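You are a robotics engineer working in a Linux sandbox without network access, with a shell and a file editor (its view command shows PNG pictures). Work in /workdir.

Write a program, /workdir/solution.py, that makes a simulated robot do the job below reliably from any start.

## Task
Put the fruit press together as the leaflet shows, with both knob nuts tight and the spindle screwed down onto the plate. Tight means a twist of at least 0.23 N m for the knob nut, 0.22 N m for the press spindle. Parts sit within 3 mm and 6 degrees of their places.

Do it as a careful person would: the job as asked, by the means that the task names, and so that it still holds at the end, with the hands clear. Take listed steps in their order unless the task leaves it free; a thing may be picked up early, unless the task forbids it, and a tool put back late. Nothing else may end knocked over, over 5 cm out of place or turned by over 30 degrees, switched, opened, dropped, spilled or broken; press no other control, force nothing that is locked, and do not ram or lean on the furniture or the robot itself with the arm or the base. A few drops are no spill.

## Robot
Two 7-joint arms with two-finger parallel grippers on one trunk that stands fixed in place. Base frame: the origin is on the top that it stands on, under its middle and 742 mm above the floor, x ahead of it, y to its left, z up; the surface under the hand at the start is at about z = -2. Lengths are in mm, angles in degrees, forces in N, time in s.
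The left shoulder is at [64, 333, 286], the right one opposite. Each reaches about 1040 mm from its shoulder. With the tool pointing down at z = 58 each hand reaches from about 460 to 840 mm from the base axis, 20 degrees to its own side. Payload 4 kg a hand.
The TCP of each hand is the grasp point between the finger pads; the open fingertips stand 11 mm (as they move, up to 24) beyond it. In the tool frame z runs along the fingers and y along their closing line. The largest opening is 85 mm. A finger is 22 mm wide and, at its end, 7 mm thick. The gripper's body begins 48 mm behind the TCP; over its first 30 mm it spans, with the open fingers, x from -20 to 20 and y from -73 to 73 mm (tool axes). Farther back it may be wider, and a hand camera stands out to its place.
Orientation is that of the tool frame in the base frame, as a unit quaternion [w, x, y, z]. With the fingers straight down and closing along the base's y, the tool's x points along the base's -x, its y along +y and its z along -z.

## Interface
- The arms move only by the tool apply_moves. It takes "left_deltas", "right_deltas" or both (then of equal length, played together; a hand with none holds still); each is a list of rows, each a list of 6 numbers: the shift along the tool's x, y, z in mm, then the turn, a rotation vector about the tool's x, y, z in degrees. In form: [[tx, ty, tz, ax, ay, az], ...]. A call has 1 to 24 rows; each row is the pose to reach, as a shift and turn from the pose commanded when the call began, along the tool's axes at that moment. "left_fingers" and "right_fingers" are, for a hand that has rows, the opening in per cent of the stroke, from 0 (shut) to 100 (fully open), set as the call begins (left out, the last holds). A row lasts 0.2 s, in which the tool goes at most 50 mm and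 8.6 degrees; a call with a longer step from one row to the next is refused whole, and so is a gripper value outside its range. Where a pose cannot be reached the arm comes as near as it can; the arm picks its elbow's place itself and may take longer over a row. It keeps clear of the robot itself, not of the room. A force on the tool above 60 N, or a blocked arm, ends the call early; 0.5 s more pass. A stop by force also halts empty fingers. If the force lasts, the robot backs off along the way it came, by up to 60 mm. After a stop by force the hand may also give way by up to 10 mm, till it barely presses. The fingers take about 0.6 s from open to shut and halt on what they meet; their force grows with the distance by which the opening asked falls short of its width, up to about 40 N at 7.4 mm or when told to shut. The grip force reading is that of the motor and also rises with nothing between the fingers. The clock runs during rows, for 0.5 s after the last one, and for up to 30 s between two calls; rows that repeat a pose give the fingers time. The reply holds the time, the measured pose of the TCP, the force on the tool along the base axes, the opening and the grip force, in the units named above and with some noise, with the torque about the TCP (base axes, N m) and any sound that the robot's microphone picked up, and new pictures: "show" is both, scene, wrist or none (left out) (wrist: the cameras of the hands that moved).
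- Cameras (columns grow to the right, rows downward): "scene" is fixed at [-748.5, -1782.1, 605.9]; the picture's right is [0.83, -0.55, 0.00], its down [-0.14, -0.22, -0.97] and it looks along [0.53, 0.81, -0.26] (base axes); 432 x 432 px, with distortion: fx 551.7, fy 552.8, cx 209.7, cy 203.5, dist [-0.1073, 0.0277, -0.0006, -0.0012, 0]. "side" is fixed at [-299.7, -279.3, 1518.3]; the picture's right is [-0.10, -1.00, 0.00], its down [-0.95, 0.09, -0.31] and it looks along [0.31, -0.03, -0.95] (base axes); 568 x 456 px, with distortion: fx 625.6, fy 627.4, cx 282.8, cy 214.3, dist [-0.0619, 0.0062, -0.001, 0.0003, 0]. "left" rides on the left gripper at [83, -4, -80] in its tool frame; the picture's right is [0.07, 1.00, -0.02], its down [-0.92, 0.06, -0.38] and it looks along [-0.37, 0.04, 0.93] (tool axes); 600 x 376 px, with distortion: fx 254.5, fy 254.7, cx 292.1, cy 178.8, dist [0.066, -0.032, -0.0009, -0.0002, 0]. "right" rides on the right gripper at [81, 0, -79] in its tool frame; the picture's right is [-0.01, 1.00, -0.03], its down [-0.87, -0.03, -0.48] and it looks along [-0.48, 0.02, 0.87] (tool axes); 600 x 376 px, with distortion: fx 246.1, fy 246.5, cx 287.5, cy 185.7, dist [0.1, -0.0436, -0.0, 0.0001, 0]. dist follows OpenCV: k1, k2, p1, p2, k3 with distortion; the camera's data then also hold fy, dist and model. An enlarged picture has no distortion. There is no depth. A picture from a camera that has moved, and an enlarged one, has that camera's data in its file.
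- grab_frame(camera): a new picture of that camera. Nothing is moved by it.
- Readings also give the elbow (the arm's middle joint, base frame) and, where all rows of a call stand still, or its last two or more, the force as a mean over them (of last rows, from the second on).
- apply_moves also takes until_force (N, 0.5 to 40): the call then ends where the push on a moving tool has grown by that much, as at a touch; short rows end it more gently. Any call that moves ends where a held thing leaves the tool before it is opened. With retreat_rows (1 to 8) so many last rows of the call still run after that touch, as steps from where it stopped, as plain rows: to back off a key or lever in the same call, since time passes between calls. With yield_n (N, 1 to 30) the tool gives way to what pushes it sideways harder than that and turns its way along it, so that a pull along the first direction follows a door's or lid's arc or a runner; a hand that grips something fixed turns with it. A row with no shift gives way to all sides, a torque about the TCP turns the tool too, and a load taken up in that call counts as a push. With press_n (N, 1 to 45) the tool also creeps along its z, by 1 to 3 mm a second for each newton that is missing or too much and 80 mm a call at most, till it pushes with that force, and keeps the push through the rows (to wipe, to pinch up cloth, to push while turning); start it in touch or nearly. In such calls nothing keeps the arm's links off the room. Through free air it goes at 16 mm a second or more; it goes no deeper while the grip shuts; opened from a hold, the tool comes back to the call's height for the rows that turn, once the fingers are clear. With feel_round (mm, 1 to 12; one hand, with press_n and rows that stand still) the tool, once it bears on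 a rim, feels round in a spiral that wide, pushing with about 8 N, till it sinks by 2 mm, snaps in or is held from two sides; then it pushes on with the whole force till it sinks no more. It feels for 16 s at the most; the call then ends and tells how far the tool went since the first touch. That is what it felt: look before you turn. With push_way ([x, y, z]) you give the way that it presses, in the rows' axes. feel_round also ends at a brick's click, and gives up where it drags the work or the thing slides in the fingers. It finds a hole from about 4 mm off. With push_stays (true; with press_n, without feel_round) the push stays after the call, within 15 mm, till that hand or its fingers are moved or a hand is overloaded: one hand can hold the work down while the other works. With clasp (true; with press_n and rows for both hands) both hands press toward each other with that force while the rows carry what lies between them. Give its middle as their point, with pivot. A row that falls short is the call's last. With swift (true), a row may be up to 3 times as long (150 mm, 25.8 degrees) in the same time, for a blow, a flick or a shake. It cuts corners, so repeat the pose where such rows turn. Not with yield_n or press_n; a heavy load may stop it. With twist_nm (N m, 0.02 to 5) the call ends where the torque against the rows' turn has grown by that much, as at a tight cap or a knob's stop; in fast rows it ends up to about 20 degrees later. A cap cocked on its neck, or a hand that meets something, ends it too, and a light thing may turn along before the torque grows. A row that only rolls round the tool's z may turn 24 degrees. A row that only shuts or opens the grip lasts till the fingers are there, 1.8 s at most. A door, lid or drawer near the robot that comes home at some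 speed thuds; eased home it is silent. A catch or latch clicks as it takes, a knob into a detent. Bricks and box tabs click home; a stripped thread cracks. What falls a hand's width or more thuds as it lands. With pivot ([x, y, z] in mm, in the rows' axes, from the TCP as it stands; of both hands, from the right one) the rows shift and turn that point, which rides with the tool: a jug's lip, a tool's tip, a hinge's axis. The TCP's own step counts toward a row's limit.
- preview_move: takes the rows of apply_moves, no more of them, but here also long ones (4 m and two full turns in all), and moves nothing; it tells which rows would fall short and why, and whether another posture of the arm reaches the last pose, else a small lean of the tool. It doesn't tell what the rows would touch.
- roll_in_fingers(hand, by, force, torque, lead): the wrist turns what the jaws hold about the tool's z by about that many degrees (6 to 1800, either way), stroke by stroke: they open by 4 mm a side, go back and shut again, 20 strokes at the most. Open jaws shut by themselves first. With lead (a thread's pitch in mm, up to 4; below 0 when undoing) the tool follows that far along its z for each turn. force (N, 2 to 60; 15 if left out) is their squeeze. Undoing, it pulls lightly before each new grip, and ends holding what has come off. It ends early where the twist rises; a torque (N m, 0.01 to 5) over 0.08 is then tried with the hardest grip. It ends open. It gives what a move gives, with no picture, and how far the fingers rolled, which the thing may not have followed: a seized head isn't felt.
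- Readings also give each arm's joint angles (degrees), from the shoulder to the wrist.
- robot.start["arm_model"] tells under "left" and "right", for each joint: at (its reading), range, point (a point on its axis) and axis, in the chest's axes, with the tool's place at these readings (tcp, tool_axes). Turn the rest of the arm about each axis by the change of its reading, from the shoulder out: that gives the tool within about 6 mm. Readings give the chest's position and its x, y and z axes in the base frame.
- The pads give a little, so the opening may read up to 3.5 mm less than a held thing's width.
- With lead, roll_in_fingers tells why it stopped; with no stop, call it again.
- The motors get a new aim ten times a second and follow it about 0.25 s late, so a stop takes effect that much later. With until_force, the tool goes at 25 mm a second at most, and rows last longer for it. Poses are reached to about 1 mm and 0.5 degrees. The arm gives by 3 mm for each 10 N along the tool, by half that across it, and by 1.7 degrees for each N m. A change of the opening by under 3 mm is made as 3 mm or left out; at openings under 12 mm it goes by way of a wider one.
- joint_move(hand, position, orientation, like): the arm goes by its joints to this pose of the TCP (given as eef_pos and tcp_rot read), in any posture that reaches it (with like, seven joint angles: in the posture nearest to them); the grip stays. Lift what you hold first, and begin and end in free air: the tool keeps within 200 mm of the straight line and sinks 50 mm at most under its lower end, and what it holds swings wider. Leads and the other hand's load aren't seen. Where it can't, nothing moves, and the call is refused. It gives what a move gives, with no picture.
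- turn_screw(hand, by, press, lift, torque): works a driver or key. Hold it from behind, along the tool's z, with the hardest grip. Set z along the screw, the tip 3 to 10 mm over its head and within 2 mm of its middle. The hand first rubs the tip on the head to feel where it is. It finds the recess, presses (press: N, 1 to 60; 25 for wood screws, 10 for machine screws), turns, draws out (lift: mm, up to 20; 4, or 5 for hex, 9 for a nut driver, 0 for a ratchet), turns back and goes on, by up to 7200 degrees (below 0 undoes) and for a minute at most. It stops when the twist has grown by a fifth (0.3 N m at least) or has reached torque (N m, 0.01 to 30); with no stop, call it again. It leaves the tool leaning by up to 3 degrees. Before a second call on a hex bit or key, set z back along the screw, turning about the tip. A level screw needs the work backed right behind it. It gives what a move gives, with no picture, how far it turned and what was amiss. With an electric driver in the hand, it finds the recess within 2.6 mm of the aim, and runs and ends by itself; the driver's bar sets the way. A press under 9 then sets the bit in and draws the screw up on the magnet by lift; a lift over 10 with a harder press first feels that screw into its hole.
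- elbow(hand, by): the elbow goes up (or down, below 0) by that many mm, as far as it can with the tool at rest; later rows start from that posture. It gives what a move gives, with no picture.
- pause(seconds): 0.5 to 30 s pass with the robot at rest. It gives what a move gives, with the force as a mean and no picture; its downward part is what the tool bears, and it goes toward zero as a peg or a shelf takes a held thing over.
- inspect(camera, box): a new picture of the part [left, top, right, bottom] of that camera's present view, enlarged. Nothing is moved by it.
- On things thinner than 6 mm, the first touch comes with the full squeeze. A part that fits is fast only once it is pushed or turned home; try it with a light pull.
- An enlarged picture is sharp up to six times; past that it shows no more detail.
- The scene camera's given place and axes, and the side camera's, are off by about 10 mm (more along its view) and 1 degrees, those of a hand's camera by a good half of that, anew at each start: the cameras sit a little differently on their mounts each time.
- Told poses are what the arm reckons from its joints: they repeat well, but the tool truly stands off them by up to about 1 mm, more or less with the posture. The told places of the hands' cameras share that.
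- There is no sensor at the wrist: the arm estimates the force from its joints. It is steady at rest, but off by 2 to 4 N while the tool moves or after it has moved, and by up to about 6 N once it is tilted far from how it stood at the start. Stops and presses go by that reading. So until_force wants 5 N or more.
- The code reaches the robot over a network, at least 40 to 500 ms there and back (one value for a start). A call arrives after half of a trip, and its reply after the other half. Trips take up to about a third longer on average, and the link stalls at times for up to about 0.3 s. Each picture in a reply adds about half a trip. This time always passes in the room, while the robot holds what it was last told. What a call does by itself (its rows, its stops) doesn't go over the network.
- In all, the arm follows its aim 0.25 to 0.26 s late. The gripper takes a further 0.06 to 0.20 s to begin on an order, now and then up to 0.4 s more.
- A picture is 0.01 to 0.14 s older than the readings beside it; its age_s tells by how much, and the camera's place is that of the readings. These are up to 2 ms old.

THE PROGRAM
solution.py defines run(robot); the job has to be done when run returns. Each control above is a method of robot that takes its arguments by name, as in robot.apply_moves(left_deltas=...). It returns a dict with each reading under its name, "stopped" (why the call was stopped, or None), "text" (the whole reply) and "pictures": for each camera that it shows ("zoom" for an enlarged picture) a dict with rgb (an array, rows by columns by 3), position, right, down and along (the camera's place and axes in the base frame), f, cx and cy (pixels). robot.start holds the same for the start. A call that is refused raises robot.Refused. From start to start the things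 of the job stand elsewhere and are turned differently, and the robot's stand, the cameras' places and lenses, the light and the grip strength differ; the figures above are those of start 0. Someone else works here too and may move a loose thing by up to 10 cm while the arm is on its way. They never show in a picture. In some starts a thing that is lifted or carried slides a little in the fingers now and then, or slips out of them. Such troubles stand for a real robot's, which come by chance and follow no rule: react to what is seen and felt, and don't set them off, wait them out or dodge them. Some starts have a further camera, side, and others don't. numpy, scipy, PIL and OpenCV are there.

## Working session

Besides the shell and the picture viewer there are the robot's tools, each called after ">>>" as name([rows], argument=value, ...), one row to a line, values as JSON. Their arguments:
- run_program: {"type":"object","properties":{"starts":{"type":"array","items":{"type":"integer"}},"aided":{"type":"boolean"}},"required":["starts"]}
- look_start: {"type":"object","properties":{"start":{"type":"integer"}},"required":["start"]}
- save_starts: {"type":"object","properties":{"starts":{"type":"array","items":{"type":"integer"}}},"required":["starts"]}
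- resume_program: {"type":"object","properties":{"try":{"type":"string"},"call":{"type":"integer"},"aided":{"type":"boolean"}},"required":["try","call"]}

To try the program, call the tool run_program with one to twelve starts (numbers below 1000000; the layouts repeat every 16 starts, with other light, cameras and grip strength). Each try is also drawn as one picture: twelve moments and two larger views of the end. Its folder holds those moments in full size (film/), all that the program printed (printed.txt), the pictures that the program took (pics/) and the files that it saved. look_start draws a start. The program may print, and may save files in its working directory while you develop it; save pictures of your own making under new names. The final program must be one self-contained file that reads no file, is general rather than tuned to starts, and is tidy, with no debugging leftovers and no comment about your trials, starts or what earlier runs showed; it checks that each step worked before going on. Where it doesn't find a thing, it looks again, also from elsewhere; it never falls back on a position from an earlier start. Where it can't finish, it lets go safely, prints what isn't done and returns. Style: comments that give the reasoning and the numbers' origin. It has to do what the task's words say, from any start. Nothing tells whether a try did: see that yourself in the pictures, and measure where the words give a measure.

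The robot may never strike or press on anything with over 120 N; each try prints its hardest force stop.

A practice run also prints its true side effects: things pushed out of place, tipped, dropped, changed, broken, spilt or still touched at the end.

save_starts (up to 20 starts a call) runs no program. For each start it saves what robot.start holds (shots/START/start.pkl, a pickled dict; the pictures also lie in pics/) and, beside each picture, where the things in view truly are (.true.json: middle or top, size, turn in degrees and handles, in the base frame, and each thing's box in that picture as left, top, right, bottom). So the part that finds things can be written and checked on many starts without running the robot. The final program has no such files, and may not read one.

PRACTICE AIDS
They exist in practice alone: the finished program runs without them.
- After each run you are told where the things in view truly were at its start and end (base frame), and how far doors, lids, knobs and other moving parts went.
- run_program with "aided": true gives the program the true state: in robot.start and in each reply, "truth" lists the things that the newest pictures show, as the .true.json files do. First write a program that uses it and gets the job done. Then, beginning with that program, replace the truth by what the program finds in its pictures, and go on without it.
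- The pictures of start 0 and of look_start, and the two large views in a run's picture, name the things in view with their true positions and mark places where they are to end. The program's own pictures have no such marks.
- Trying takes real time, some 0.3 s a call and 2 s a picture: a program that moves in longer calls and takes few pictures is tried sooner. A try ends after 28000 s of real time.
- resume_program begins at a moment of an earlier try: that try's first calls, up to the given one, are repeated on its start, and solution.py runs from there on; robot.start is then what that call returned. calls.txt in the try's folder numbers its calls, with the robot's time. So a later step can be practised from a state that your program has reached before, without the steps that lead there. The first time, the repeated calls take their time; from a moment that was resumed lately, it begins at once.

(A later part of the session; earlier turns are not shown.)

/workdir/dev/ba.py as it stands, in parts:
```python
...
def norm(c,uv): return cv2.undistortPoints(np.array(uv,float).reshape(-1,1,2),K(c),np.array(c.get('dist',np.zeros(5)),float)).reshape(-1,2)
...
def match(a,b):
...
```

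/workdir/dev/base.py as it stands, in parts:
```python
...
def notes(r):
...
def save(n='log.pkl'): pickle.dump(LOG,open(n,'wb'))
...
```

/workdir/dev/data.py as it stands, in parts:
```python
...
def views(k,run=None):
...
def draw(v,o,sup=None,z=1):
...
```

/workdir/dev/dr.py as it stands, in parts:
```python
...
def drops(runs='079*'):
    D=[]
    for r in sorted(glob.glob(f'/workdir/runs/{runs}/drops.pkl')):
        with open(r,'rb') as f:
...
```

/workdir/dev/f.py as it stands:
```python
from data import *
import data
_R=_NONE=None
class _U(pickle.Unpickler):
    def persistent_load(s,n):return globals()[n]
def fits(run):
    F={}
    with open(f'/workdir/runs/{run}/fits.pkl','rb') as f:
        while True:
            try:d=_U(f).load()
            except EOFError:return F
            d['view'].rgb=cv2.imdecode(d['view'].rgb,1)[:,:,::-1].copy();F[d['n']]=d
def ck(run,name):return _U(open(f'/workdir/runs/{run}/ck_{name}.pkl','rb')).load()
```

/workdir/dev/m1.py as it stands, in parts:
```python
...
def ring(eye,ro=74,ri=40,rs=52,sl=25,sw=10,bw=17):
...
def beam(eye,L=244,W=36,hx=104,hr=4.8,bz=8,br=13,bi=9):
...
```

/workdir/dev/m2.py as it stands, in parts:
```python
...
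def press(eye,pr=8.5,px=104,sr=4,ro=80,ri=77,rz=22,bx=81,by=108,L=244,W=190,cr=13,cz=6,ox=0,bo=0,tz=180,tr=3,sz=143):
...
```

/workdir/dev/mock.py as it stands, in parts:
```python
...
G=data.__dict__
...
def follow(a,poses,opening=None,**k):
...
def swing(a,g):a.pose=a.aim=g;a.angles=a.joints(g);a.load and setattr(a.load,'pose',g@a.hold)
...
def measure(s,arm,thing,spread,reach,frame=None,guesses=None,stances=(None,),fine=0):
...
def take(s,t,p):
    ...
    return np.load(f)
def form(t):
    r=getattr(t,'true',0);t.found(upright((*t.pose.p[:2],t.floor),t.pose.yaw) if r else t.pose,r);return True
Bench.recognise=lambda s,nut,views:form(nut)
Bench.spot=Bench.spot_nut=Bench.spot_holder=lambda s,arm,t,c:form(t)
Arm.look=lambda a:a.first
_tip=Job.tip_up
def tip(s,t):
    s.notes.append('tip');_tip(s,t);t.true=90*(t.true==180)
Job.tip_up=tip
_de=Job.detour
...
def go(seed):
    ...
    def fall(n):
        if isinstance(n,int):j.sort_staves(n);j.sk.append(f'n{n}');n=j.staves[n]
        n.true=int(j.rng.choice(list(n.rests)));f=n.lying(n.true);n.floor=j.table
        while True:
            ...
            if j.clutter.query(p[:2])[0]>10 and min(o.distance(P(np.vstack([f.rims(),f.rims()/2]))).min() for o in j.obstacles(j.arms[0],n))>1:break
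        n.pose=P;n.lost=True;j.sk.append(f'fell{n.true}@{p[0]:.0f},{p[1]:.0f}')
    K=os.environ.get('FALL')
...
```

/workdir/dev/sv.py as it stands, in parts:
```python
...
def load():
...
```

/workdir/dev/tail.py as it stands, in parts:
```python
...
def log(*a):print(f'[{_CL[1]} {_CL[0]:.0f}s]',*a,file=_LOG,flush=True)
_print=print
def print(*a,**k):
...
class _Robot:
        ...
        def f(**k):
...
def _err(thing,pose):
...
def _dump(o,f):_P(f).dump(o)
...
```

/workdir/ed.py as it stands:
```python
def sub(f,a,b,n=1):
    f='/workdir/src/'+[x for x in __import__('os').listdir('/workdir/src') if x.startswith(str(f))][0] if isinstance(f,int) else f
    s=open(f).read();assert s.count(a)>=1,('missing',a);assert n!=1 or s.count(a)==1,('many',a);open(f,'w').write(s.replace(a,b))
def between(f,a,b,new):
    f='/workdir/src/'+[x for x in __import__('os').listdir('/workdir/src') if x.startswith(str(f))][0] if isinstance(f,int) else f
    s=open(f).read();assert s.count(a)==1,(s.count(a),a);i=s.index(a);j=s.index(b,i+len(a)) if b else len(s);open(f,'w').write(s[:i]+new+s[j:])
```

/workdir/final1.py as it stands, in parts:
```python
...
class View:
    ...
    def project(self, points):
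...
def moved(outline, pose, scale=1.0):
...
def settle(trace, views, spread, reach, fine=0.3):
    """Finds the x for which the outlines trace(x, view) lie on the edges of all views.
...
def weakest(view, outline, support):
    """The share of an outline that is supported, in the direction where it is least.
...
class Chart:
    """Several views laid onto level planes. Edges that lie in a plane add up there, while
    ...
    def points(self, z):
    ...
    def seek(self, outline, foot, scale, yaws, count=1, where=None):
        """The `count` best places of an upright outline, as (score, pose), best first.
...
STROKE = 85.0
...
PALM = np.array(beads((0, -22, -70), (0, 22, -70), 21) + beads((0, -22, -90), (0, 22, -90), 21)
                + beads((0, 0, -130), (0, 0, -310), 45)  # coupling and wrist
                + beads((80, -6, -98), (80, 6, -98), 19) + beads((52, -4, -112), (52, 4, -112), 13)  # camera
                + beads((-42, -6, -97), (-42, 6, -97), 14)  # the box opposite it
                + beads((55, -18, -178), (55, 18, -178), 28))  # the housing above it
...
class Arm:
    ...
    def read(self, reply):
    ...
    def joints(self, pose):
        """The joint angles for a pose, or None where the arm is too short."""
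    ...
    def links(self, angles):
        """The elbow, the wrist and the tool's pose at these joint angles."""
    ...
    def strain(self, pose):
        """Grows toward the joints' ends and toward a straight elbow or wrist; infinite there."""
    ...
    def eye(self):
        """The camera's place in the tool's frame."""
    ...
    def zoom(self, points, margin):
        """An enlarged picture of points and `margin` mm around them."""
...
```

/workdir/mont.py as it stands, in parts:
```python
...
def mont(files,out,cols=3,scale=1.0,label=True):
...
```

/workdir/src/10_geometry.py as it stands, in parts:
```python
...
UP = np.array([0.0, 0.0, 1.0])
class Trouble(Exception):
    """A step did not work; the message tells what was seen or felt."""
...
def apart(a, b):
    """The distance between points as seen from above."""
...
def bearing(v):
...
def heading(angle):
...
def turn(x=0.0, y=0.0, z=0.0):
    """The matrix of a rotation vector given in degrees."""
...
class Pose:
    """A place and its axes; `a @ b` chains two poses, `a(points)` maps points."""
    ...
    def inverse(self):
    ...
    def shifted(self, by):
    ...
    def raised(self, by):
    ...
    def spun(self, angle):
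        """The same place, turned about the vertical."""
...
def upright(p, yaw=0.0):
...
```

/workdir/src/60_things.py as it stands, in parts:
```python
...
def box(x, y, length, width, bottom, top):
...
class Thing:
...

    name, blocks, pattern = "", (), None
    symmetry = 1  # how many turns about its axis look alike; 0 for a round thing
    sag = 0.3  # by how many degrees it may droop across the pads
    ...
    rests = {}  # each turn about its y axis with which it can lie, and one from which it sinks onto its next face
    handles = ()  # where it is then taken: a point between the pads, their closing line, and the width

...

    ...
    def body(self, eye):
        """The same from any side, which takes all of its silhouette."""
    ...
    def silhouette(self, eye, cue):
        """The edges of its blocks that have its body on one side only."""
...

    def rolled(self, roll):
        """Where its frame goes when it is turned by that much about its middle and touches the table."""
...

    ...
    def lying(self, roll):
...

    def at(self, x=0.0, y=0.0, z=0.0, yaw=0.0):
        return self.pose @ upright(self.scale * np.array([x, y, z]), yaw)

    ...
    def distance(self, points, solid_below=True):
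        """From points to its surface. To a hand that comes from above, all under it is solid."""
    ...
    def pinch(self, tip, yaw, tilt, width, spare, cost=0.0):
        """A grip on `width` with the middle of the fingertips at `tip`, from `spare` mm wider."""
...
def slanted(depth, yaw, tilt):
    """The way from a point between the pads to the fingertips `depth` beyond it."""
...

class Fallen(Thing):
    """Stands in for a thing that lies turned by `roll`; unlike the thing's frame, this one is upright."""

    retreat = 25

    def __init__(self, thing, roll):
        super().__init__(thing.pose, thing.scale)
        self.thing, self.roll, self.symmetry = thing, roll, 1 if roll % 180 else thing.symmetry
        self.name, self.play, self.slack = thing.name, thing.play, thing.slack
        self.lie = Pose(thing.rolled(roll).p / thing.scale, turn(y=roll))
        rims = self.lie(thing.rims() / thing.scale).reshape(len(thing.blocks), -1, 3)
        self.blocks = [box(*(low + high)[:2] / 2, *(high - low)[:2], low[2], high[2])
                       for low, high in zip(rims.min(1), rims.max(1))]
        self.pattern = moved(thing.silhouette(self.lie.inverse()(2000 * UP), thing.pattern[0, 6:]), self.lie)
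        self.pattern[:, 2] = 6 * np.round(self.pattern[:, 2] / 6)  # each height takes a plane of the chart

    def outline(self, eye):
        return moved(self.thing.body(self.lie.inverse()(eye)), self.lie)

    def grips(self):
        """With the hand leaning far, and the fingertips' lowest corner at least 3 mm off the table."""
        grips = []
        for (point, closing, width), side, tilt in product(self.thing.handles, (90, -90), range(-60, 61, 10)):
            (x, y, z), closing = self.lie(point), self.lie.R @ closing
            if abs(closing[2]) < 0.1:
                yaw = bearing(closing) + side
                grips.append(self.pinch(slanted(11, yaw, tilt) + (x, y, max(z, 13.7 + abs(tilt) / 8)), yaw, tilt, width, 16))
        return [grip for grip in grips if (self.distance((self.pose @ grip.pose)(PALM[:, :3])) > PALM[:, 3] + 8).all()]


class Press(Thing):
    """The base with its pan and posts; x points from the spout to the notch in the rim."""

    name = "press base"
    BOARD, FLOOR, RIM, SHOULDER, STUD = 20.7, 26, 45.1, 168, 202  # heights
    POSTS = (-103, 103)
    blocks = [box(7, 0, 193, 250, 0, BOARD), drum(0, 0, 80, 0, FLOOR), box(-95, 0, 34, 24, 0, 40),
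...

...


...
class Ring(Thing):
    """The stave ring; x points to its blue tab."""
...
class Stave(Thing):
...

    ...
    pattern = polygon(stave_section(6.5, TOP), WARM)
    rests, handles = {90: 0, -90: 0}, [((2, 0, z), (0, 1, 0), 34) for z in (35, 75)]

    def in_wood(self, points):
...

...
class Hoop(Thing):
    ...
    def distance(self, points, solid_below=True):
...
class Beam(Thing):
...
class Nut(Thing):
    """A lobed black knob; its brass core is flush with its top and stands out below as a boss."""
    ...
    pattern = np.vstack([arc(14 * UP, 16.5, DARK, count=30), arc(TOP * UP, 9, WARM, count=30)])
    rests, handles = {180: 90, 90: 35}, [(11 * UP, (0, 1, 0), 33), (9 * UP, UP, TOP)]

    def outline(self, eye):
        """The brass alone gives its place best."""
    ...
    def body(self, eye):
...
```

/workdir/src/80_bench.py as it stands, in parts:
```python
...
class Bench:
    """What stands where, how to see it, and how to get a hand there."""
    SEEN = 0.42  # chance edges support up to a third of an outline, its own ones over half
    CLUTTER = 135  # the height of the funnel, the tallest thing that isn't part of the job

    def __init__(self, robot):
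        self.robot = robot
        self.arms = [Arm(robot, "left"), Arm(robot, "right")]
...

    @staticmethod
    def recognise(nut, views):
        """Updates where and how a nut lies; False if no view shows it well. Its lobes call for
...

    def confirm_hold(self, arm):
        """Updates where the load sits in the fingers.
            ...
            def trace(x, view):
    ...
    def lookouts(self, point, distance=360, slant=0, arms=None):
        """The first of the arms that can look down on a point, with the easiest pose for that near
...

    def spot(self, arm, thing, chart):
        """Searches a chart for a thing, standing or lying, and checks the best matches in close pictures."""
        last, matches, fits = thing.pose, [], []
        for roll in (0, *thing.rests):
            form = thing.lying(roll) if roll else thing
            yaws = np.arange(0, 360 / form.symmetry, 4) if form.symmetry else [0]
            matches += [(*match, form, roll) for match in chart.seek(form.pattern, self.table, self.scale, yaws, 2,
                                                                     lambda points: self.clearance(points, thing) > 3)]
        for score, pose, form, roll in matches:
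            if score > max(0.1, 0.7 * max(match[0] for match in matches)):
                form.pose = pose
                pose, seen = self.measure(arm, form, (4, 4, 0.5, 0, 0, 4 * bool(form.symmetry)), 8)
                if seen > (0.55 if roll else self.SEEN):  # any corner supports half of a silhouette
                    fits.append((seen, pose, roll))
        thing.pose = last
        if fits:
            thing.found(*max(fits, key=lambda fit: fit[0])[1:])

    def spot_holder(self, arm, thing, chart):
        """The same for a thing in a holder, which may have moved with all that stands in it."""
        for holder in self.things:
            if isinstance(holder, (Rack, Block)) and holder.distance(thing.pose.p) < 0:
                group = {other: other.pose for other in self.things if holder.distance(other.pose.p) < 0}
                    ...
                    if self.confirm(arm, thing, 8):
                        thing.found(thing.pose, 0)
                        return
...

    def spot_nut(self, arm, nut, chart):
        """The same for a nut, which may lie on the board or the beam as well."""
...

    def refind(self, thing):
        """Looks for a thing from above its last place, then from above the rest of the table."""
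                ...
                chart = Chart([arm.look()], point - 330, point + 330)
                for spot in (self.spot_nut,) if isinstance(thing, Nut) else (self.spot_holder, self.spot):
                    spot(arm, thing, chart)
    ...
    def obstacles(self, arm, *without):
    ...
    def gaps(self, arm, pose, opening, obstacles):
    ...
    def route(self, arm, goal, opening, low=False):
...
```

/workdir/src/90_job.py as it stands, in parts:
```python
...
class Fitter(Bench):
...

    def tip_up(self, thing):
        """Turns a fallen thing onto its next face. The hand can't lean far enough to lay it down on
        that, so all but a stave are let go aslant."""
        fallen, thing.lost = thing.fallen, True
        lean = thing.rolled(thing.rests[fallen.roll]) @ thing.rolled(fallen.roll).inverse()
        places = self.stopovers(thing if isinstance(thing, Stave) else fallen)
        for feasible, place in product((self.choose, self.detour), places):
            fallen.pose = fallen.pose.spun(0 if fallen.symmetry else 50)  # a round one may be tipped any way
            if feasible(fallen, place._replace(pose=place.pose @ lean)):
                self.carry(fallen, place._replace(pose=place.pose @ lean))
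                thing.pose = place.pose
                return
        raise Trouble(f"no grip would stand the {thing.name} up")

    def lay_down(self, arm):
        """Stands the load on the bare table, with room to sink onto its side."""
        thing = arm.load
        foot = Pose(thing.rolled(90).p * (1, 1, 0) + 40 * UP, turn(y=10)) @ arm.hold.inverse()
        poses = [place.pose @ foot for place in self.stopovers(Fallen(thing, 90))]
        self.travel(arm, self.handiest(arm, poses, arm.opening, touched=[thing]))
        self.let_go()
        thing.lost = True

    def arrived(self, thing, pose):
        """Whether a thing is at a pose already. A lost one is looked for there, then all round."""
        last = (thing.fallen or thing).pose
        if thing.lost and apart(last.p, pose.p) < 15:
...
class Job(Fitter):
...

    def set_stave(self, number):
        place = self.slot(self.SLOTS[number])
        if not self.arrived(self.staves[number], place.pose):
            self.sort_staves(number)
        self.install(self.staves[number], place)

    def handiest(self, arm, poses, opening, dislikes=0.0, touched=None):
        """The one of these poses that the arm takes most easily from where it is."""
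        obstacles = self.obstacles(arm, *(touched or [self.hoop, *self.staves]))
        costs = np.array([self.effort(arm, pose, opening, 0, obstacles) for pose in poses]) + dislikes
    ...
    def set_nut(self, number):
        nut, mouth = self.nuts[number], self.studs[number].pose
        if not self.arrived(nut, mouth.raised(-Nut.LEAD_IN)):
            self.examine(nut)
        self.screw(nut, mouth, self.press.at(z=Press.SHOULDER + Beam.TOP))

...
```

```bash
cd /workdir && cat > /tmp/e1.py <<'E'
import sys;sys.path.append('/workdir')
from ed import *
sub(60,'''    handles = ()  # where it is then taken''','''    banks = (0,)  # the turns about its length that it may have besides
    handles = ()  # where it is then taken''')
between(60,'    def rolled(self, roll):','    def at(self, x=0.0','''    def rolled(self, roll, slant=np.eye(3)):
        """Where its frame goes when it is rolled about its middle, turned on by `slant`, and touches the table."""
        turned = Pose(R=slant @ turn(y=roll)) @ Pose(-self.height / 2 * UP)
        return turned.raised(-turned(self.rims())[:, 2].min())

    @lru_cache(maxsize=None)
    def forms(self):
        """Itself, and a stand-in for each way in which it can lie."""
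        return [self, *[Fallen(self, roll, turn(x=bank)) for roll, bank in product(self.rests, self.banks)]]

    def found(self, form, pose):
        """Takes note that one of its forms is at a pose."""
        self.pose, self.lost, self.fallen = pose, False, None
        if form.roll:
            self.fallen = Fallen(self, form.roll, turn(z=-pose.yaw) @ pose.R @ form.slant)
            self.pose = self.fallen.pose = upright((pose @ form.lie @ self.fallen.lie.inverse()).p, pose.yaw)

''')
sub(60,'''    name, blocks, pattern = "", (), None
''','''    name, blocks, pattern, roll = "", (), None, 0
''')
between(60,'class Fallen(Thing):','class Press(Thing):','''class Fallen(Thing):
    """Stands in for a thing that lies turned by `roll` and `slant`; unlike the thing's frame, this one is upright."""

    retreat = 25

    def __init__(self, thing, roll, slant=np.eye(3)):
        super().__init__(thing.pose, thing.scale)
        self.thing, self.roll, self.slant, self.lie = thing, roll, slant, thing.rolled(roll, slant)
        self.name, self.play, self.slack = thing.name, thing.play, thing.slack
        self.symmetry, self.unscaled = 1 if roll % 180 else thing.symmetry, Pose(self.lie.p / self.scale, self.lie.R)
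        rims = self.lie(thing.rims()).reshape(len(thing.blocks), -1, 3) / self.scale
        self.blocks = [box(*(low + high)[:2] / 2, *(high - low)[:2], low[2], high[2])
                       for low, high in zip(rims.min(1), rims.max(1))]
        self.pattern = moved(thing.silhouette(self.unscaled.inverse()(2000 * UP), thing.pattern[0, 6:]), self.unscaled)
        self.pattern[:, 2] = 6 * np.round(self.pattern[:, 2] / 6)  # each height takes a plane of the chart

    def outline(self, eye):
        return moved(self.thing.body(self.unscaled.inverse()(eye)), self.unscaled)

    def rims(self):
        return self.lie(self.thing.rims())

    def grips(self):
        """With the hand leaning far, and the fingertips' lowest corner at least 3 mm off the table."""
        grips = []
        for (point, closing, width), side, tilt in product(self.thing.handles, (90, -90), range(-60, 61, 10)):
            point, closing = self.unscaled(point), self.lie.R @ closing
            yaw, bank = bearing(closing) + side, np.degrees(np.arcsin(np.clip(closing[2], -1, 1)))
            if abs(bank) < 55:
                grip = self.pinch(slanted(11, yaw, tilt) + max(0, 13.7 + abs(tilt) / 8 - point[2]) * UP, yaw, tilt, width, 16)
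                banked = Pose(self.scale * point, turn(*bank * heading(bearing(closing) - 90)))
                grips.append(grip._replace(pose=banked @ grip.pose))
        return [grip for grip in grips if (self.distance((self.pose @ grip.pose)(PALM[:, :3])) > PALM[:, 3] + 8).all()]


''')
sub(60,'''    rests, handles = {90: 0, -90: 0}, [((2, 0, z), (0, 1, 0), 34) for z in (35, 75)]
''','''    rests, banks = {90: 0}, tuple(range(0, 360, 45))
    handles = [*[((2, 0, z), (0, 1, 0), 34) for z in (30, 52, 75, 97)], *[((3.3, 0, z), (1, 0, 0), 15.6) for z in (35, 70)]]
''')
sub(60,'''    def grips(self):
        """A lowered camera''','''    def forms(self):
        """Only its whole body tells whether it is upright."""
        return [Fallen(self, 0), *super().forms()[1:]]

    def grips(self):
        """A lowered camera''')
E
python3 /tmp/e1.py; cat > dev/dr3.py <<'E'
from dr import *
D=drops()
def rec(t,views,start,fine=0.6):
    fits=[]
    for form,yaw in product(t.forms()[1:],(0,180)):
        pose=start.spun(yaw)
        for reach,free in ((12,0),(4,0),(8,1),(4,1),(2,1)):
            sights={v:form.outline(pose.inverse()(v.eye.p)/t.scale) for v in views}
            x,sup=settle(lambda x,v:moved(sights[v],pose@Pose(x[:3],turn(*x[3:])),t.scale),views,(reach,reach,0.5+reach*free,2*reach*free,2*reach*free,6),reach,fine)
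            pose=pose@Pose(x[:3],turn(*x[3:]))
            if (reach,free) in((4,0),(2,1)):fits.append(([weakest(v,moved(sights[v],pose),s) for v,s in zip(views,sup)],free,form,pose))
    return fits
def desc(f,T):
    sh,free,form,pose=f;P=pose@form.lie;m=P(form.scale*np.array((3.2,0,59)))
    return f"{np.array(sh)} d{np.linalg.norm(m-T['centre']):.0f} t{P.lean-T['tilt']:.0f} b{np.degrees(np.arctan2(P.R[2,1],P.R[2,0])):.0f}"
F=[]
for i,d in enumerate(D):
    if not d['Z'] or i in(5,9,10,11,20,21) or i%2!=int(sys.argv[1]):continue
    j,t=d['job'],d['thing'];T=d['T'][0];p=np.array(T['centre']);t0=time.time()
    ch=Chart(d['V'][:1],p-130,p+130);M=[]
    for form,fl in product(t.forms()[1:4:2],(0,21,49)):
        M+=ch.seek(form.pattern,j.table+fl*j.scale,j.scale,range(0,360,4),1,lambda q:apart(q,p)<25)
    st=max(M,key=lambda m:m[0])[1];o=[]
    for Z in (d['Z'][:1],d['Z']):
        R=rec(t,Z,st)
        B=[max((f for f in R if f[1]==k),key=lambda f:sum(f[0])) for k in(0,1)];o+=[f'{np.mean(B[0][0]):.2f}',desc(B[1],T)]
    print(i,round(time.time()-t0),*o,flush=True)
E
cd dev && (timeout 550 python3 dr3.py 0 > o1.txt & timeout 550 python3 dr3.py 1 > o2.txt; wait; sort -n o1.txt o2.txt)
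```

```text
0 3 0.62 [0.99] d2 t-1 b-62 0.61 [0.98 0.96] d2 t-1 b-62
3 3 0.62 [0.76] d13 t-10 b7 0.61 [0.78 0.75] d17 t-12 b10
4 3 0.98 [0.99] d2 t1 b177 0.98 [0.97 0.98] d2 t0 b177
6 3 0.94 [0.95] d7 t-4 b-2 0.90 [0.9  0.92] d9 t-1 b-2
7 3 0.63 [0.79] d12 t-12 b12 0.62 [0.54 0.73] d16 t-14 b161
8 3 0.80 [0.9] d6 t-4 b-2 0.74 [0.83 0.82] d7 t-11 b16
12 3 0.84 [0.85] d6 t-3 b-0 0.83 [0.84 0.81] d6 t-3 b-0
13 3 0.85 [0.85] d2 t-1 b-45 0.84 [0.84 0.84] d2 t-1 b-45
14 3 0.94 [0.95] d1 t-1 b-177 0.96 [0.95 0.94] d1 t-1 b-177
15 3 0.83 [0.99] d1 t-0 b177 0.85 [0.99 0.99] d1 t-0 b177
16 3 0.35 [0.58] d18 t-22 b19 0.29 [0.21 0.62] d14 t-30 b-143
17 3 0.87 [0.89] d1 t-1 b-90 0.69 [0.9  0.49] d1 t-1 b-90
18 3 0.99 [0.99] d1 t1 b177 0.94 [0.98 0.94] d5 t-2 b-5
19 3 0.93 [0.99] d1 t1 b-177 0.93 [0.97 0.99] d1 t0 b-177
23 3 0.93 [0.94] d1 t-0 b5 0.84 [0.92 0.99] d4 t8 b-173
24 3 0.76 [0.76] d4 t-1 b25 0.62 [0.77 0.71] d5 t-1 b25
25 3 0.89 [0.95] d2 t-2 b-176 0.85 [0.94 0.77] d1 t-0 b-176
26 3 0.78 [0.81] d3 t-1 b-0 0.87 [0.76 0.95] d2 t-1 b-0
27 3 0.66 [0.98] d1 t-1 b180 0.57 [0.99 0.96] d1 t-1 b180
```

```bash
cd /workdir/dev && python3 - <<'E'
s=open('dr3.py').read()
s=s.replace("i%2!=int(sys.argv[1])","i not in(3,6,8,12,16,24)").replace("for Z in (d['Z'][:1],d['Z']):","for Z in (d['Z'][:1],):")
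s=s.replace("    print(i,round","""    sh,_,form,pose=B[1];v=Z[0];F.append(f'/tmp/{i}.png');cv2.imwrite(F[-1],draw(v,moved(form.outline(pose.inverse()(v.eye.p)/t.scale),pose,t.scale)));o=[(pose@form.lie)(form.scale*np.array((3.2,0,59)))-T['centre'],T['size'],round(t.scale*118,1),T['foot_top_z'],round(j.table,1)]
    print(i,round""")+"mont(F,'/workdir/v/a.png',3,0.75)"
exec(s)
E
```

```text
3 2 [ -1.    -5.24 -11.82] [34.0, 15.0, 118.0] 117.9 [-10.0, 30.0] -2.9
6 2 [-0.97 -1.72  6.7 ] [33.0, 15.0, 113.0] 112.9 [-2.0, 15.0] -0.8
8 2 [-0.19 -1.77  5.61] [33.0, 15.0, 113.0] 112.9 [-2.0, 15.0] -0.8
12 2 [ 1.42  0.4  -5.9 ] [33.0, 15.0, 115.0] 115.5 [-3.0, 12.0] -2.8
16 2 [  4.64 -11.08  13.77] [32.0, 15.0, 112.0] 111.6 [-17.0, 34.0] -9.9
24 2 [ 3.34  2.54 -0.36] [33.0, 15.0, 115.0] 115.1 [-9.0, 6.0] -8.2
```

View /workdir/v/a.png

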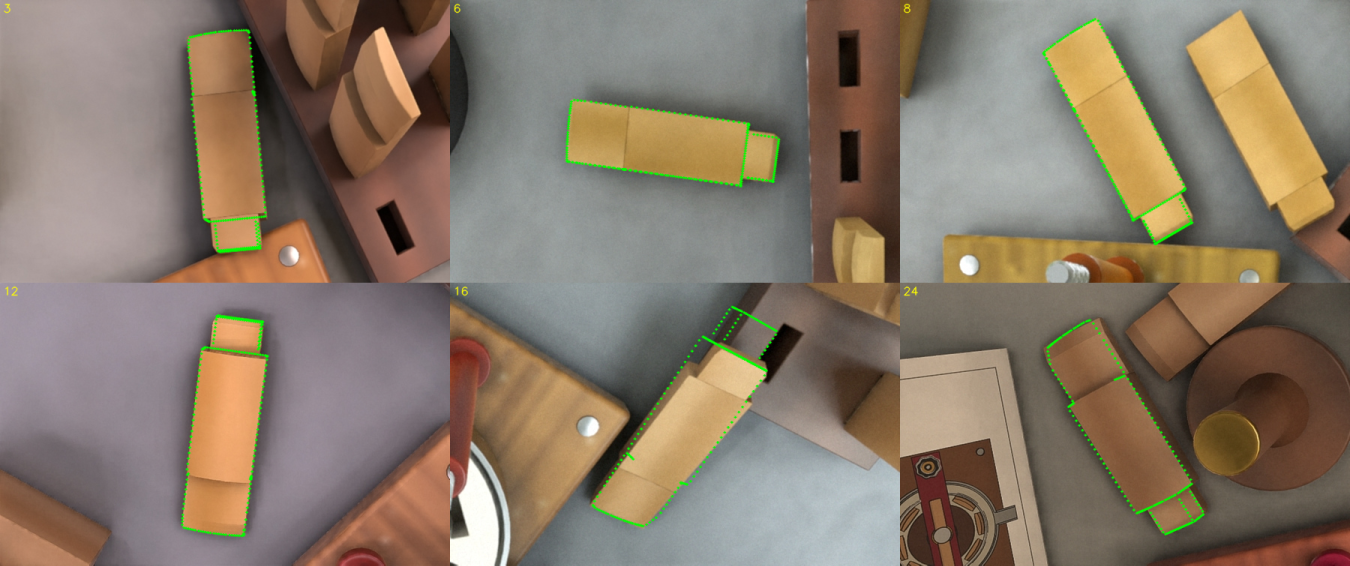

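```bash
cd /workdir && cat > /tmp/e2.py <<'E'
import sys;sys.path.append('/workdir')
from ed import *
sub(60,'''    banks = (0,)  # the turns about its length that it may have besides
''','''    banks = (0,)  # the turns about its length that it may have besides
    yaws = (0, 180)  # the turns that a search from afar leaves open
    cant = 15  # by about how many degrees it is tipped if it lies partly on something else
''')
sub(60,'''    rests, handles = {180: 90, 90: 35}, [(11 * UP, (0, 1, 0), 33), (9 * UP, UP, TOP)]
''','''    rests, handles = {180: 90, 90: 35}, [(11 * UP, (0, 1, 0), 33), (9 * UP, UP, TOP)]
    yaws, cant = range(0, 360, 20), 0
''')
sub(80,'''    CLUTTER = 135  # the height of the funnel, the tallest thing that isn't part of the job
''','''    CLUTTER = 135  # the height of the funnel, the tallest thing that isn't part of the job
    # What a thing may fall onto: the table, the board or the rack, the ring, and the beam.
    FLOORS = np.array([0, Press.BOARD, Press.FLOOR + Ring.TOP, Press.SHOULDER + Beam.TOP])
''')
between(80,'''    @staticmethod
    def recognise(nut, views):''','    def confirm_hold(self, arm):','''    def recognise(self, thing, near, views):
        """Which form of a thing is at about the pose `near`: its merit, the form and its pose.

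        Such rough outlines call for twice the usual tolerance, under which chance edges support
        up to half of them, and a tenth more if they may tip. Unless a view shows clearly more,
        the merit is 0."""
        floor = min(self.table + self.scale * self.FLOORS, key=lambda z: abs(z - near.p[2]))
        starts = [(upright((*near.p[:2], floor), near.yaw), 0)]
        if thing.cant:
            starts += [(upright(near.p, near.yaw) @ Pose(R=turn(*thing.cant * np.array(axis))), 1)
                       for axis in ((0, 0), (1, 0), (-1, 0), (0, 1), (0, -1))]

        def fit(form, pose, free):
            for reach in (18, 8, 3):  # its outline changes as it turns
                sights = {view: form.outline(pose.inverse()(view.eye.p) / self.scale) for view in views}
                x, supports = settle(lambda x, view: moved(sights[view], pose @ Pose(x[:3], turn(*x[3:])), self.scale),
                                     views, (reach, reach, 0.5 + reach * free, 8 * free, 8 * free, 6), reach, 0.6)
                pose = pose @ Pose(x[:3], turn(*x[3:]))
            shares = [weakest(view, moved(sights[view], pose), support) - 0.1 * free for view, support in zip(views, supports)]
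            return np.mean(shares) * (max(shares) > 0.65), form, pose
        return max((fit(form, start.spun(yaw), free) for form, (start, free) in product(thing.forms(), starts)
                    for yaw in (thing.yaws if form.symmetry else [0])), key=lambda found: found[0])

    def examine(self, thing, near):
        """Only from aslant does it show which face of a thing is up; False if it isn't there at all."""
        (arm, poses), views = self.lookouts(near.p, 200, 45), []
        for pose in poses:
            self.travel(arm, pose, STROKE)
            views.append(arm.zoom(near(np.vstack([form.rims() for form in thing.forms()])), 15))
        merit, form, pose = self.recognise(thing, near, views)
        thing.lost = True
        if merit:
            thing.found(form, pose)
        return not thing.lost

''')
between(80,'    def spot(self, arm, thing, chart):','    def spot_holder(self','''    def spot(self, arm, thing, chart):
        """Searches a chart for a thing, standing or lying, and checks the best matches in close pictures."""
        def resting(points):
            clearance = self.clearance(points, thing)
            return (clearance > 3) & ((clearance < 7 + 3 * thing.cant) | (points[..., 2] == self.table))
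        # A nut is a dark spot however it lies, and a stave's other banks look like its first three.
        matches, fits = [], []
        for form, floor in product([thing] if isinstance(thing, Nut) else thing.forms()[:4], self.scale * self.FLOORS):
            yaws = np.arange(0, 360 / form.symmetry, 4) if form.symmetry else [0]
            matches += chart.seek(form.pattern, self.table + floor, self.scale, yaws, 3, resting)
        least = max(0.1, 0.5 * max(score for score, _ in matches))
        for score, near in sorted(matches, key=lambda match: -match[0]):
            if score > least and len(fits) < 6 and all(apart(near.p, other.p) > 15 for *_, other in fits):
                view = arm.zoom(near(np.vstack([form.rims() for form in thing.forms()])), 15)
                fits.append(self.recognise(thing, near, [view]))
        for merit, form, pose in sorted(fits, key=lambda fit: -fit[0]):
            if merit and form is thing and pose.lean < 0.01:
                thing.found(form, pose)
            if not merit or not thing.lost or self.examine(thing, pose):
                return

''')
sub(80,"thing.found(thing.pose, 0)","thing.found(thing, thing.pose)")
between(80,'    def spot_nut(self, arm, nut, chart):','    def refind(self','')
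sub(80,"for spot in (self.spot_nut,) if isinstance(thing, Nut) else (self.spot_holder, self.spot):","for spot in (self.spot_holder, self.spot):")
sub(90,'''        if not self.arrived(nut, mouth.raised(-Nut.LEAD_IN)):
            self.examine(nut)
''','''        if not self.arrived(nut, mouth.raised(-Nut.LEAD_IN)) and not self.examine(nut, nut.pose):
            raise Trouble("the knob nut has to be looked for")
''')
E
python3 /tmp/e2.py; cat > dev/dr4.py <<'E'
from f import *
n=0
for r in sorted(glob.glob('/workdir/runs/0[67]*/log.txt')):
    L=open(r).read()
    if 'looked for' not in L and 'slipped' not in L:continue
    try:F=fits(r.split('/')[3])
    except Exception as e:continue
    done=set()
    for d in F.values():
        t=d['thing'];v=d['view']
        if d.get('reach')==8 and type(t) in(Ring,Hoop,Plate,Beam) and d['seen']>0.42 and v.eye.p[2]>290 and t.name not in done:
            done.add(t.name);j=Job.__new__(Job);j.scale=t.scale;j.table=[x for x in d['things'] if isinstance(x,Press)][0].pose.p[2]
            m,form,pose=j.recognise(t,d['pose'].shifted(np.array((2,2,0))),[v]);print(t.name.split()[-1],f"{d['seen']:.2f}>{m:.2f} r{form.roll} d{np.linalg.norm(pose.p-d['pose'].p):.0f} l{pose.lean:.0f}",end=' | ',flush=True)
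E
cd dev && timeout 570 python3 dr4.py
```

```text
ring 0.97>0.99 r0 d0 l0 | ring 0.99>0.99 r0 d0 l0 | plate 0.80>0.84 r0 d0 l0 | hoop 0.58>0.67 r0 d11 l3 | ring 0.99>0.99 r0 d0 l0 | beam 0.95>0.75 r0 d0 l0 | hoop 0.59>0.76 r0 d2 l6 | hoop 0.70>0.70 r0 d2 l5 | plate 0.74>0.00 r0 d1 l0 | beam 0.96>0.96 r0 d0 l0 | ring 0.97>0.99 r0 d0 l0 | ring 0.99>0.99 r0 d0 l0 | ring 0.99>0.99 r0 d0 l0 | beam 0.84>0.84 r0 d0 l0 | hoop 0.67>0.71 r0 d2 l5 | plate 0.70>0.00 r0 d2 l0 | ring 0.99>0.99 r0 d0 l0 | plate 0.67>0.78 r0 d1 l0 | ring 0.99>0.99 r0 d0 l0 | ring 0.98>0.81 r0 d0 l0 | ring 0.99>0.99 r0 d0 l0 | ring 0.98>0.99 r0 d0 l0 | plate 0.82>0.84 r0 d0 l0 | beam 0.90>0.91 r0 d0 l0 | beam 0.89>0.89 r0 d0 l0 | plate 0.72>0.85 r0 d0 l0 | beam 0.86>0.86 r0 d0 l0 | plate 0.75>0.85 r0 d1 l0 | beam 0.92>0.92 r0 d0 l0 | plate 0.69>0.85 r0 d0 l0 | beam 0.88>0.88 r0 d0 l0 | beam 0.52>0.00 r0 d0 l0 | hoop 0.72>0.85 r0 d0 l0 | hoop 0.80>0.88 r0 d2 l7 | plate 0.81>0.87 r0 d0 l0 | beam 0.94>0.94 r0 d0 l0 | plate 0.78>0.81 r0 d0 l0 | ring 0.99>0.99 r0 d0 l0 | 
```

```bash
cd /workdir && cat > /tmp/e3.py <<'E'
import sys;sys.path.append('/workdir')
from ed import *
between(80,'    def spot(self, arm, thing, chart):','    def spot_holder(self','''    def matches(self, thing, chart, forms, floors):
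        """The best few places in a chart where one of these forms of a thing might rest."""
        def resting(points):
            clearance = self.clearance(points, thing)
            return (clearance > 3) & ((clearance < 7 + 3 * thing.cant) | (points[..., 2] == self.table))
        matches, places = [], []
        for form, floor in product(forms, floors):
            yaws = np.arange(0, 360 / form.symmetry, 4) if form.symmetry else [0]
            matches += chart.seek(form.pattern, self.table + floor * self.scale, self.scale, yaws, 3, resting)
        least = max(0.1, 0.5 * max(score for score, _ in matches))
        for score, pose in sorted(matches, key=lambda match: -match[0]):
            if score > least and all(apart(pose.p, other.p) > 25 for other in places):
                places.append(pose)
        return places[:6]

    def spot_standing(self, arm, thing, chart):
        """Searches a chart for a thing that stands on the table, and checks the matches in close pictures."""
        last, fits = thing.pose, [(thing.pose, 0.0)]
        for thing.pose in self.matches(thing, chart, [thing], [0]) if thing in thing.forms() else ():
            fits.append(self.measure(arm, thing, (4, 4, 0.5, 0, 0, 4 * bool(thing.symmetry)), 8))
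        thing.pose, (pose, seen) = last, max(fits, key=lambda fit: fit[1])
        if seen > 0.5:  # a thing that lies on its side, or tipped, may come close to that
            thing.found(thing, pose)

    def spot_lying(self, arm, thing, chart):
        """The same for one that lies anyhow. A nut is always a dark spot, and from above the first
        three banks of a stave stand for all."""
        rims = np.vstack([form.rims() for form in thing.forms()])
        places = self.matches(thing, chart, [thing] if isinstance(thing, Nut) else thing.forms()[:4], thing.floors)
        fits = [self.recognise(thing, near, [arm.zoom(near(rims), 15)]) for near in places]
        for merit, _, pose in sorted(fits, key=lambda fit: -fit[0]):
            if not merit or self.examine(thing, pose):
                return

''')
sub(80,"for spot in (self.spot_holder, self.spot):","for spot in (self.spot_holder, self.spot_standing, self.spot_lying):")
sub(80,'''    # What a thing may fall onto: the table, the board or the rack, the ring, and the beam.
    FLOORS = np.array([0, Press.BOARD, Press.FLOOR + Ring.TOP, Press.SHOULDER + Beam.TOP])
''','')
sub(80,"self.scale * self.FLOORS, key","self.scale * np.array(thing.floors), key")
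sub(60,'''    cant = 15  #''','''    floors = (0, 21, 49)  # the heights of what it may fall onto: the table, the board or the rack, and the ring
    cant = 15  #''')
sub(60,"    yaws, cant = range(0, 360, 20), 0\n","    yaws, floors, cant = range(0, 360, 20), (0, Press.BOARD, Press.SHOULDER + Beam.TOP), 0\n")
between(90,'    def tip_up(self, thing):','    def lay_down(self','''    def tip_up(self, thing):
        """Turns a fallen thing onto its next face, or brings it to where there is room for that. The
        hand can't lean far enough to lay it down on that face, so all but a stave are let go aslant."""
        fallen, thing.lost = thing.fallen, True
        lean = thing.rolled(thing.rests[fallen.roll]) @ fallen.lie.inverse()
        for cramped, place in product((False, True), self.stopovers(thing if isinstance(thing, Stave) else fallen)):
            fallen.pose = fallen.pose.spun(0 if fallen.symmetry else 50)  # a round one may be tipped any way
            goal = place._replace(pose=place.pose @ lean)
            if cramped:
                place = goal = self.detour(fallen, goal)
            if goal and self.choose(fallen, goal):
                self.carry(fallen, goal)
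                thing.pose = place.pose
                return
        raise Trouble(f"no grip would stand the {thing.name} up")

    def clear_away(self, thing):
        """Lays a fallen thing on the bare table."""
        place = next((place for place in self.stopovers(thing.fallen) if self.choose(thing.fallen, place)), None)
        if place:
            thing.lost = True
            self.carry(thing.fallen, place)
            thing.pose = place.pose
            self.refind(thing)

''')
between(90,'    def set_stave(self, number):','    def handiest(self','''    def set_stave(self, number):
        place, stave = self.slot(self.SLOTS[number]), self.staves[number]
        if not self.arrived(stave, place.pose):
            if stave.fallen and apart(stave.pose.p, self.ring.pose.p) < self.ring.radius + stave.height / 2:
                self.clear_away(stave)
            self.sort_staves(number)
        self.install(self.staves[number], place)

''')
E
python3 /tmp/e3.py; grep -n "fallen" src/*.py | grep -v "60_\|tip_up" | cut -c1-170; cat > dev/drop3.py <<'E'
def pack(v):
    v=copy(v);v.rgb=cv2.imencode('.jpg',v.rgb[:,:,::-1],[1,97,cv2.IMWRITE_JPEG_SAMPLING_FACTOR,cv2.IMWRITE_JPEG_SAMPLING_FACTOR_444])[1];return v
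_rec=Bench.recognise
def _r(self,thing,near,views):
    m,form,pose=r=_rec(self,thing,near,views);P=pose@getattr(form,'lie',Pose())
    for v in views:
        _N[0]+=1;im=v.rgb[:,:,::-1].copy()
        for p in v.project(moved(form.outline(pose.inverse()(v.eye.p)/self.scale),pose,self.scale)[:,:3]):
            if abs(p).max()<5000:cv2.circle(im,tuple(np.round(p*16).astype(int).tolist()),16,(0,255,0),-1,cv2.LINE_AA,4)
        cv2.putText(im,f'{_N[0]} {m:.2f}',(5,22),0,0.7,(0,255,255),2);cv2.imwrite(f'f{_N[0]:03d}.jpg',im)
    with open('rec.pkl','ab') as f:_dump(dict(n=_N[0],job=self if len(views)>1 else None,thing=thing,near=near,Z=list(map(pack,views)),T=list(_TR),table=self.table),f)
    log('  REC',_N[0],len(views),thing.name,f'{m:.2f} roll {form.roll} at',pose.p.round(),f'lean {P.lean:.0f} bank {np.degrees(np.arctan2(P.R[2,1],P.R[2,0])):.0f}','free' if pose.lean>.01 else 'flat',_err(thing,P));return r
Bench.recognise=_r
E
cat dev/drop3.py >> dev/tail.py; cat > dev/drop3.py <<'E'
def fall(job,t,place,rng,share=None):
    plan=job.choose(t,place);job.take(t,plan);arm=plan.arm
    a,b=job.route(arm,plan.goal.raised(place.gate+25)@arm.hold.inverse(),arm.opening)
    share=rng.uniform(0,0.8) if share is None else share
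    arm.go(a,30)
    while True:
        p=arm.links(arm.angles+share*(arm.joints(b)-arm.angles))[2]
        if apart((p@arm.hold).p,job.press.pose.p)>105 or share<0.02:break
        share*=0.9
    arm.swing(p)
    arm.load=None;t.lost=True;arm.follow([arm.aim]*10,arm.opening+12);log('DROPPED',t.name,t.pose.p)
def main(robot):
    job=Job(robot);rng=np.random.default_rng(int(robot.start['pictures']['left']['rgb'].sum()));S=job.steps()[:10];done=set()
    def drop(n):
        if n in done:return
        done.add(n);job.sort_staves(n);t=job.staves[n]
        if t.fallen:job.arrived(t,Pose((9999,0,0)));job.stand_up(t)
        fall(job,t,job.slot(job.SLOTS[n]),rng)
    for n in (7,int(rng.integers(1,6))):S[2+n:2+n]=[(f'drop {n}',partial(drop,n))]
    for s in S:
        if not job.work(*s,3):_print('Not done',s[0]);job.work('b b',job.back_off,1);break
E
python3 - <<'E'
import sys;sys.path.append('/workdir')
from ed import *
p='/workdir/dev/mock.py'
between(p,'def form(t):','Arm.look=','''def form(t):
    f=getattr(t,'true',None) or t;t.found(f,upright((*t.pose.p[:2],t.floor),t.pose.yaw) if f.roll else t.pose);return True
def examine(s,t,near):
    arm,poses=s.lookouts(near.p,200,45)
    for p in poses:s.travel(arm,p,STROKE)
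    return form(t)
Bench.examine=examine
Bench.spot_holder=lambda s,arm,t,c:s.examine(t,t.pose) if getattr(t,'true',None) else form(t)
''')
sub(p,"s.notes.append('tip');_tip(s,t);t.true=90*(t.true==180)","s.notes.append('tip');f=t.fallen;_tip(s,t);t.floor=s.table\n    if f.pose.lean>5:t.true=t.forms()[2] if f.roll==180 else None")
sub(p,"n.true=int(j.rng.choice(list(n.rests)));f=n.lying(n.true);n.floor=j.table","f=n.true=j.rng.choice(n.forms()[1:][::2 if isinstance(n,Stave) else 1]);n.floor=j.table")
sub(p,"fell{n.true}@","fell{n.true.roll}/{Pose(R=f.slant).lean:.0f}@")
E
cat > dev/dr5.py <<'E'
import mock
from mock import *
from dr import drops
D=drops()
if sys.argv[1]=='x':
    for run,p,yaw,fl in(('078_start2000',(373,-472),-10,0),('078_start2000',(373,-472),170,0),('078_start2003',(170,12),30,21)):
        j=ck(run,'stave8');t=j.staves[7];D.append(dict(job=j,thing=t,fit=(1,t.forms()[1],upright((*p,j.table+fl),yaw)),Z=1))
for i,d in enumerate(D):
    if sys.argv[1]=='x':
        if 'fit' not in d:continue
    elif not d['Z'] or i in(5,9,10,11,20,21) or i%2!=int(sys.argv[1]):continue
    j,t=d['job'],d['thing'];t0=time.time();j.notes=[];j.sk=[];j.robot=R
    if 'fit' not in d:
        p=np.array(d['T'][0]['centre']);G['settle'],G['weakest']=settle,weakest
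        ch=Chart(d['V'][:1],p-130,p+130);M=[]
        for form,fl in product(t.forms()[1:4],(0,21,49)):M+=ch.seek(form.pattern,j.table+fl*j.scale,j.scale,range(0,360,4),1,lambda q:apart(q,p)<25)
        d['fit']=j.recognise(t,max(M,key=lambda m:m[0])[1],d['Z']);j.things.append(t)
    m,form,pose=d['fit'];t.found(form,pose);t.true=t.fallen;t.floor=t.pose.p[2]
    for s in j.staves:
        if s is not t and apart(s.pose.p,j.ring.pose.p)>70:s.pose=j.staves[0].pose
        if s not in j.things:j.things.append(s)
    try:j.stand_up(t);r='ok'
    except Trouble as e:r=str(e)
    print(i,round(time.time()-t0),f'{m:.2f}',r,dict(Counter(j.notes)),flush=True)
E
cd dev && (timeout 570 python3 dr5.py 0 > o1.txt 2>&1 & (timeout 400 python3 dr5.py 1; timeout 170 python3 dr5.py x) > o2.txt 2>&1; wait; sort -n o1.txt o2.txt | cut -c1-150)
```

```text
src/10_geometry.py:7:been moved, has slid or has fallen is noticed, and fetched anew. Seats and threads are checked by
src/80_bench.py:113:            if not (other is thing or other.lost or other.fallen) and other.distance(thing.pose.p) < 200:
src/80_bench.py:312:        point, left, thing.lost, thing.fallen = thing.pose.p, self.inner, True, None
src/80_bench.py:330:        forms = [thing.fallen or thing for thing in self.things]
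src/90_job.py:213:            if not thing.fallen:
src/90_job.py:220:        """Turns a fallen thing onto its next face, or brings it to where there is room for that. The
src/90_job.py:222:        fallen, thing.lost = thing.fallen, True
src/90_job.py:223:        lean = thing.rolled(thing.rests[fallen.roll]) @ fallen.lie.inverse()
src/90_job.py:224:        for cramped, place in product((False, True), self.stopovers(thing if isinstance(thing, Stave) else fallen)):
src/90_job.py:225:            fallen.pose = fallen.pose.spun(0 if fallen.symmetry else 50)  # a round one may be tipped any way
src/90_job.py:228:                place = goal = self.detour(fallen, goal)
src/90_job.py:229:            if goal and self.choose(fallen, goal):
src/90_job.py:230:                self.carry(fallen, goal)
src/90_job.py:236:        """Lays a fallen thing on the bare table."""
src/90_job.py:237:        place = next((place for place in self.stopovers(thing.fallen) if self.choose(thing.fallen, place)), None)
src/90_job.py:240:            self.carry(thing.fallen, place)
src/90_job.py:255:        last = (thing.fallen or thing).pose
src/90_job.py:408:        easiest time. One that no grip suits as yet waits for its neighbours to go, and a fallen
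src/90_job.py:412:        costs = [[1000 - 100 * number if stave.fallen else
src/90_job.py:420:            if stave.fallen and apart(stave.pose.p, self.ring.pose.p) < self.ring.radius + stave.height / 2:
0 10 0.62 no grip would stand the stave up {'tip': 1, 'detour': 16}
3 14 0.70 no grip would stand the stave up {'tip': 1, 'detour': 16}
4 140 0.97 no grip would stand the stave up {'tip': 3, 'detour': 18, 'stave cost 27': 1}
6 13 0.91 no grip would stand the stave up {'tip': 2, 'helper': 1, 'detour': 14}
7 14 0.52 no grip would stand the stave up {'tip': 1, 'detour': 16}
8 14 0.75 no grip would stand the stave up {'tip': 3, 'helper': 1, 'stave cost 27': 1, 'detour': 14}
12 14 0.83 no grip would stand the stave up {'tip': 2, 'detour': 14}
13 15 0.84 no grip would stand the stave up {'tip': 1, 'detour': 16}
14 29 0.96 no grip would stand the stave up {'tip': 3, 'detour': 15}
15 72 0.89 the stave doesn't come to stand upright {'tip': 5, 'detour': 3, 'helper': 1}
16 11 0.74 no grip would stand the stave up {'tip': 1, 'detour': 16}
17 11 0.69 no grip would stand the stave up {'tip': 1, 'detour': 16}
18 137 0.93 the stave doesn't come to stand upright {'tip': 5, 'helper': 5, 'detour': 4}
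19 72 0.93 no grip would stand the stave up {'tip': 3, 'detour': 16}
23 40 0.84 the stave doesn't come to stand upright {'tip': 5, 'detour': 2, 'stave cost 26': 1}
24 13 0.64 no grip would stand the stave up {'tip': 1, 'detour': 16}
25 12 0.86 no grip would stand the stave up {'tip': 2, 'detour': 14}
26 39 0.87 the stave doesn't come to stand upright {'tip': 5, 'detour': 2}
27 44 0.88 the stave doesn't come to stand upright {'tip': 5, 'detour': 2, 'helper': 3, 'stave cost 27': 1}
29 48 1.00 no grip would stand the stave up {'tip': 3, 'detour': 16}
30 48 1.00 no grip would stand the stave up {'tip': 3, 'detour': 16}
31 6 1.00 no grip would stand the stave up {'tip': 2, 'detour': 14}
```

```bash
cd /workdir && python3 - <<'E'
import sys;sys.path.append('/workdir')
from ed import *
p='/workdir/dev/mock.py'
sub(p,"f=t.fallen;_tip(s,t);t.floor=s.table\n    if f.pose.lean>5:t.true=t.forms()[2] if f.roll==180 else None","f=t.fallen;n=len(s.notes);_tip(s,t);t.floor=s.table\n    if 'detour' not in s.notes[n:]:t.true=t.forms()[2] if f.roll==180 else None\n    elif isinstance(t,Stave):t.true=max(t.forms()[1::2],key=lambda g:np.trace(g.slant.T@f.slant))")
sub('/workdir/dev/dr5.py',"    m,form,pose=d['fit'];","    m,form,pose=d['fit'];np.save(f'/tmp/fit{i}.npy',np.r_[t.forms().index(form),pose.p,pose.R.ravel()]);")
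E
cd dev && (timeout 570 python3 dr5.py 0 > o1.txt 2>&1 & (timeout 400 python3 dr5.py 1; timeout 170 python3 dr5.py x) > o2.txt 2>&1; wait; sort -n o1.txt o2.txt | sed "s/would stand the stave up//; s/[{}']//g" | cut -c1-150 | tr '\n' '|')
```

```text
0 11 0.62 no grip  tip: 1, detour: 16|3 15 0.70 no grip  tip: 1, detour: 16|4 135 0.97 ok tip: 2, detour: 4, stave cost 27: 1|6 9 0.91 ok tip: 1, helper: 1|7 15 0.52 no grip  tip: 1, detour: 16|8 10 0.75 ok tip: 1|12 10 0.83 ok tip: 1|13 15 0.84 no grip  tip: 1, detour: 16|14 24 0.96 ok tip: 2, detour: 1|15 42 0.89 ok tip: 2, detour: 1, helper: 1|16 11 0.74 no grip  tip: 1, detour: 16|17 11 0.69 no grip  tip: 1, detour: 16|18 17 0.93 ok tip: 1, helper: 1|19 67 0.93 ok tip: 2, detour: 2|23 23 0.84 ok tip: 2, detour: 1|24 12 0.64 no grip  tip: 1, detour: 16|25 10 0.86 ok tip: 1|26 10 0.87 ok tip: 1|27 26 0.88 ok tip: 2, detour: 1, helper: 2, stave cost 27: 1|29 45 1.00 ok tip: 2, detour: 2|30 45 1.00 ok tip: 2, detour: 2|31 1 1.00 ok tip: 1|
```

```bash
cd /workdir/dev && cat > dr6.py <<'E'
from dr import *
D=drops()
for i in (0,3,7,13,16,17,24):
    d=D[i];j,t=d['job'],d['thing'];x=np.load(f'/tmp/fit{i}.npy');t.found(t.forms()[int(x[0])],Pose(x[1:4],x[4:].reshape(3,3)));f=t.fallen;j.things.append(t);z=f.pose.p[2]-j.table;f.pose=f.pose.raised(max(0,-z))
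    for s in j.staves:
        if s is not t and apart(s.pose.p,j.ring.pose.p)>70:s.pose=j.staves[0].pose
    o=[]
    for arm in j.arms:
        O=j.obstacles(arm,f);B=[(-99,'',0)]
        for g in f.grips():
            P=f.pose@g.pose
            if max(arm.strain(P),arm.strain(P.raised(70)))<np.inf and P.lean>115:
                G=j.gaps(arm,P,g.opening,O);B.append((round(G.min()),type((O+[0])[G.argmin()]).__name__,round(P.lean)))
        o+=[max(B),sum(b[0]>=1 for b in B)]
    print(i,round(z),f.pose.p[:2].round(),*o)
E
python3 dr6.py
```

```text
0 -3 [ 373. -382.] (-13, 'Press', 166) 0 (-14, 'Press', 166) 0
3 -18 [296.  59.] (2, 'Rack', 119) 6 (1, 'int', 168) 1
7 -14 [288.  41.] (1, 'int', 119) 2 (1, 'int', 119) 6
13 -1 [219. 180.] (-12, 'int', 134) 0 (-12, 'int', 134) 0
16 -4 [218. 204.] (3, 'Rack', 170) 7 (4, 'Rack', 178) 14
17 0 [ 45. -32.] (-28, 'Pole', 140) 0 (-28, 'Pole', 140) 0
24 -8 [ 458. -378.] (-5, 'Leaflet', 126) 0 (-5, 'Leaflet', 126) 0
```

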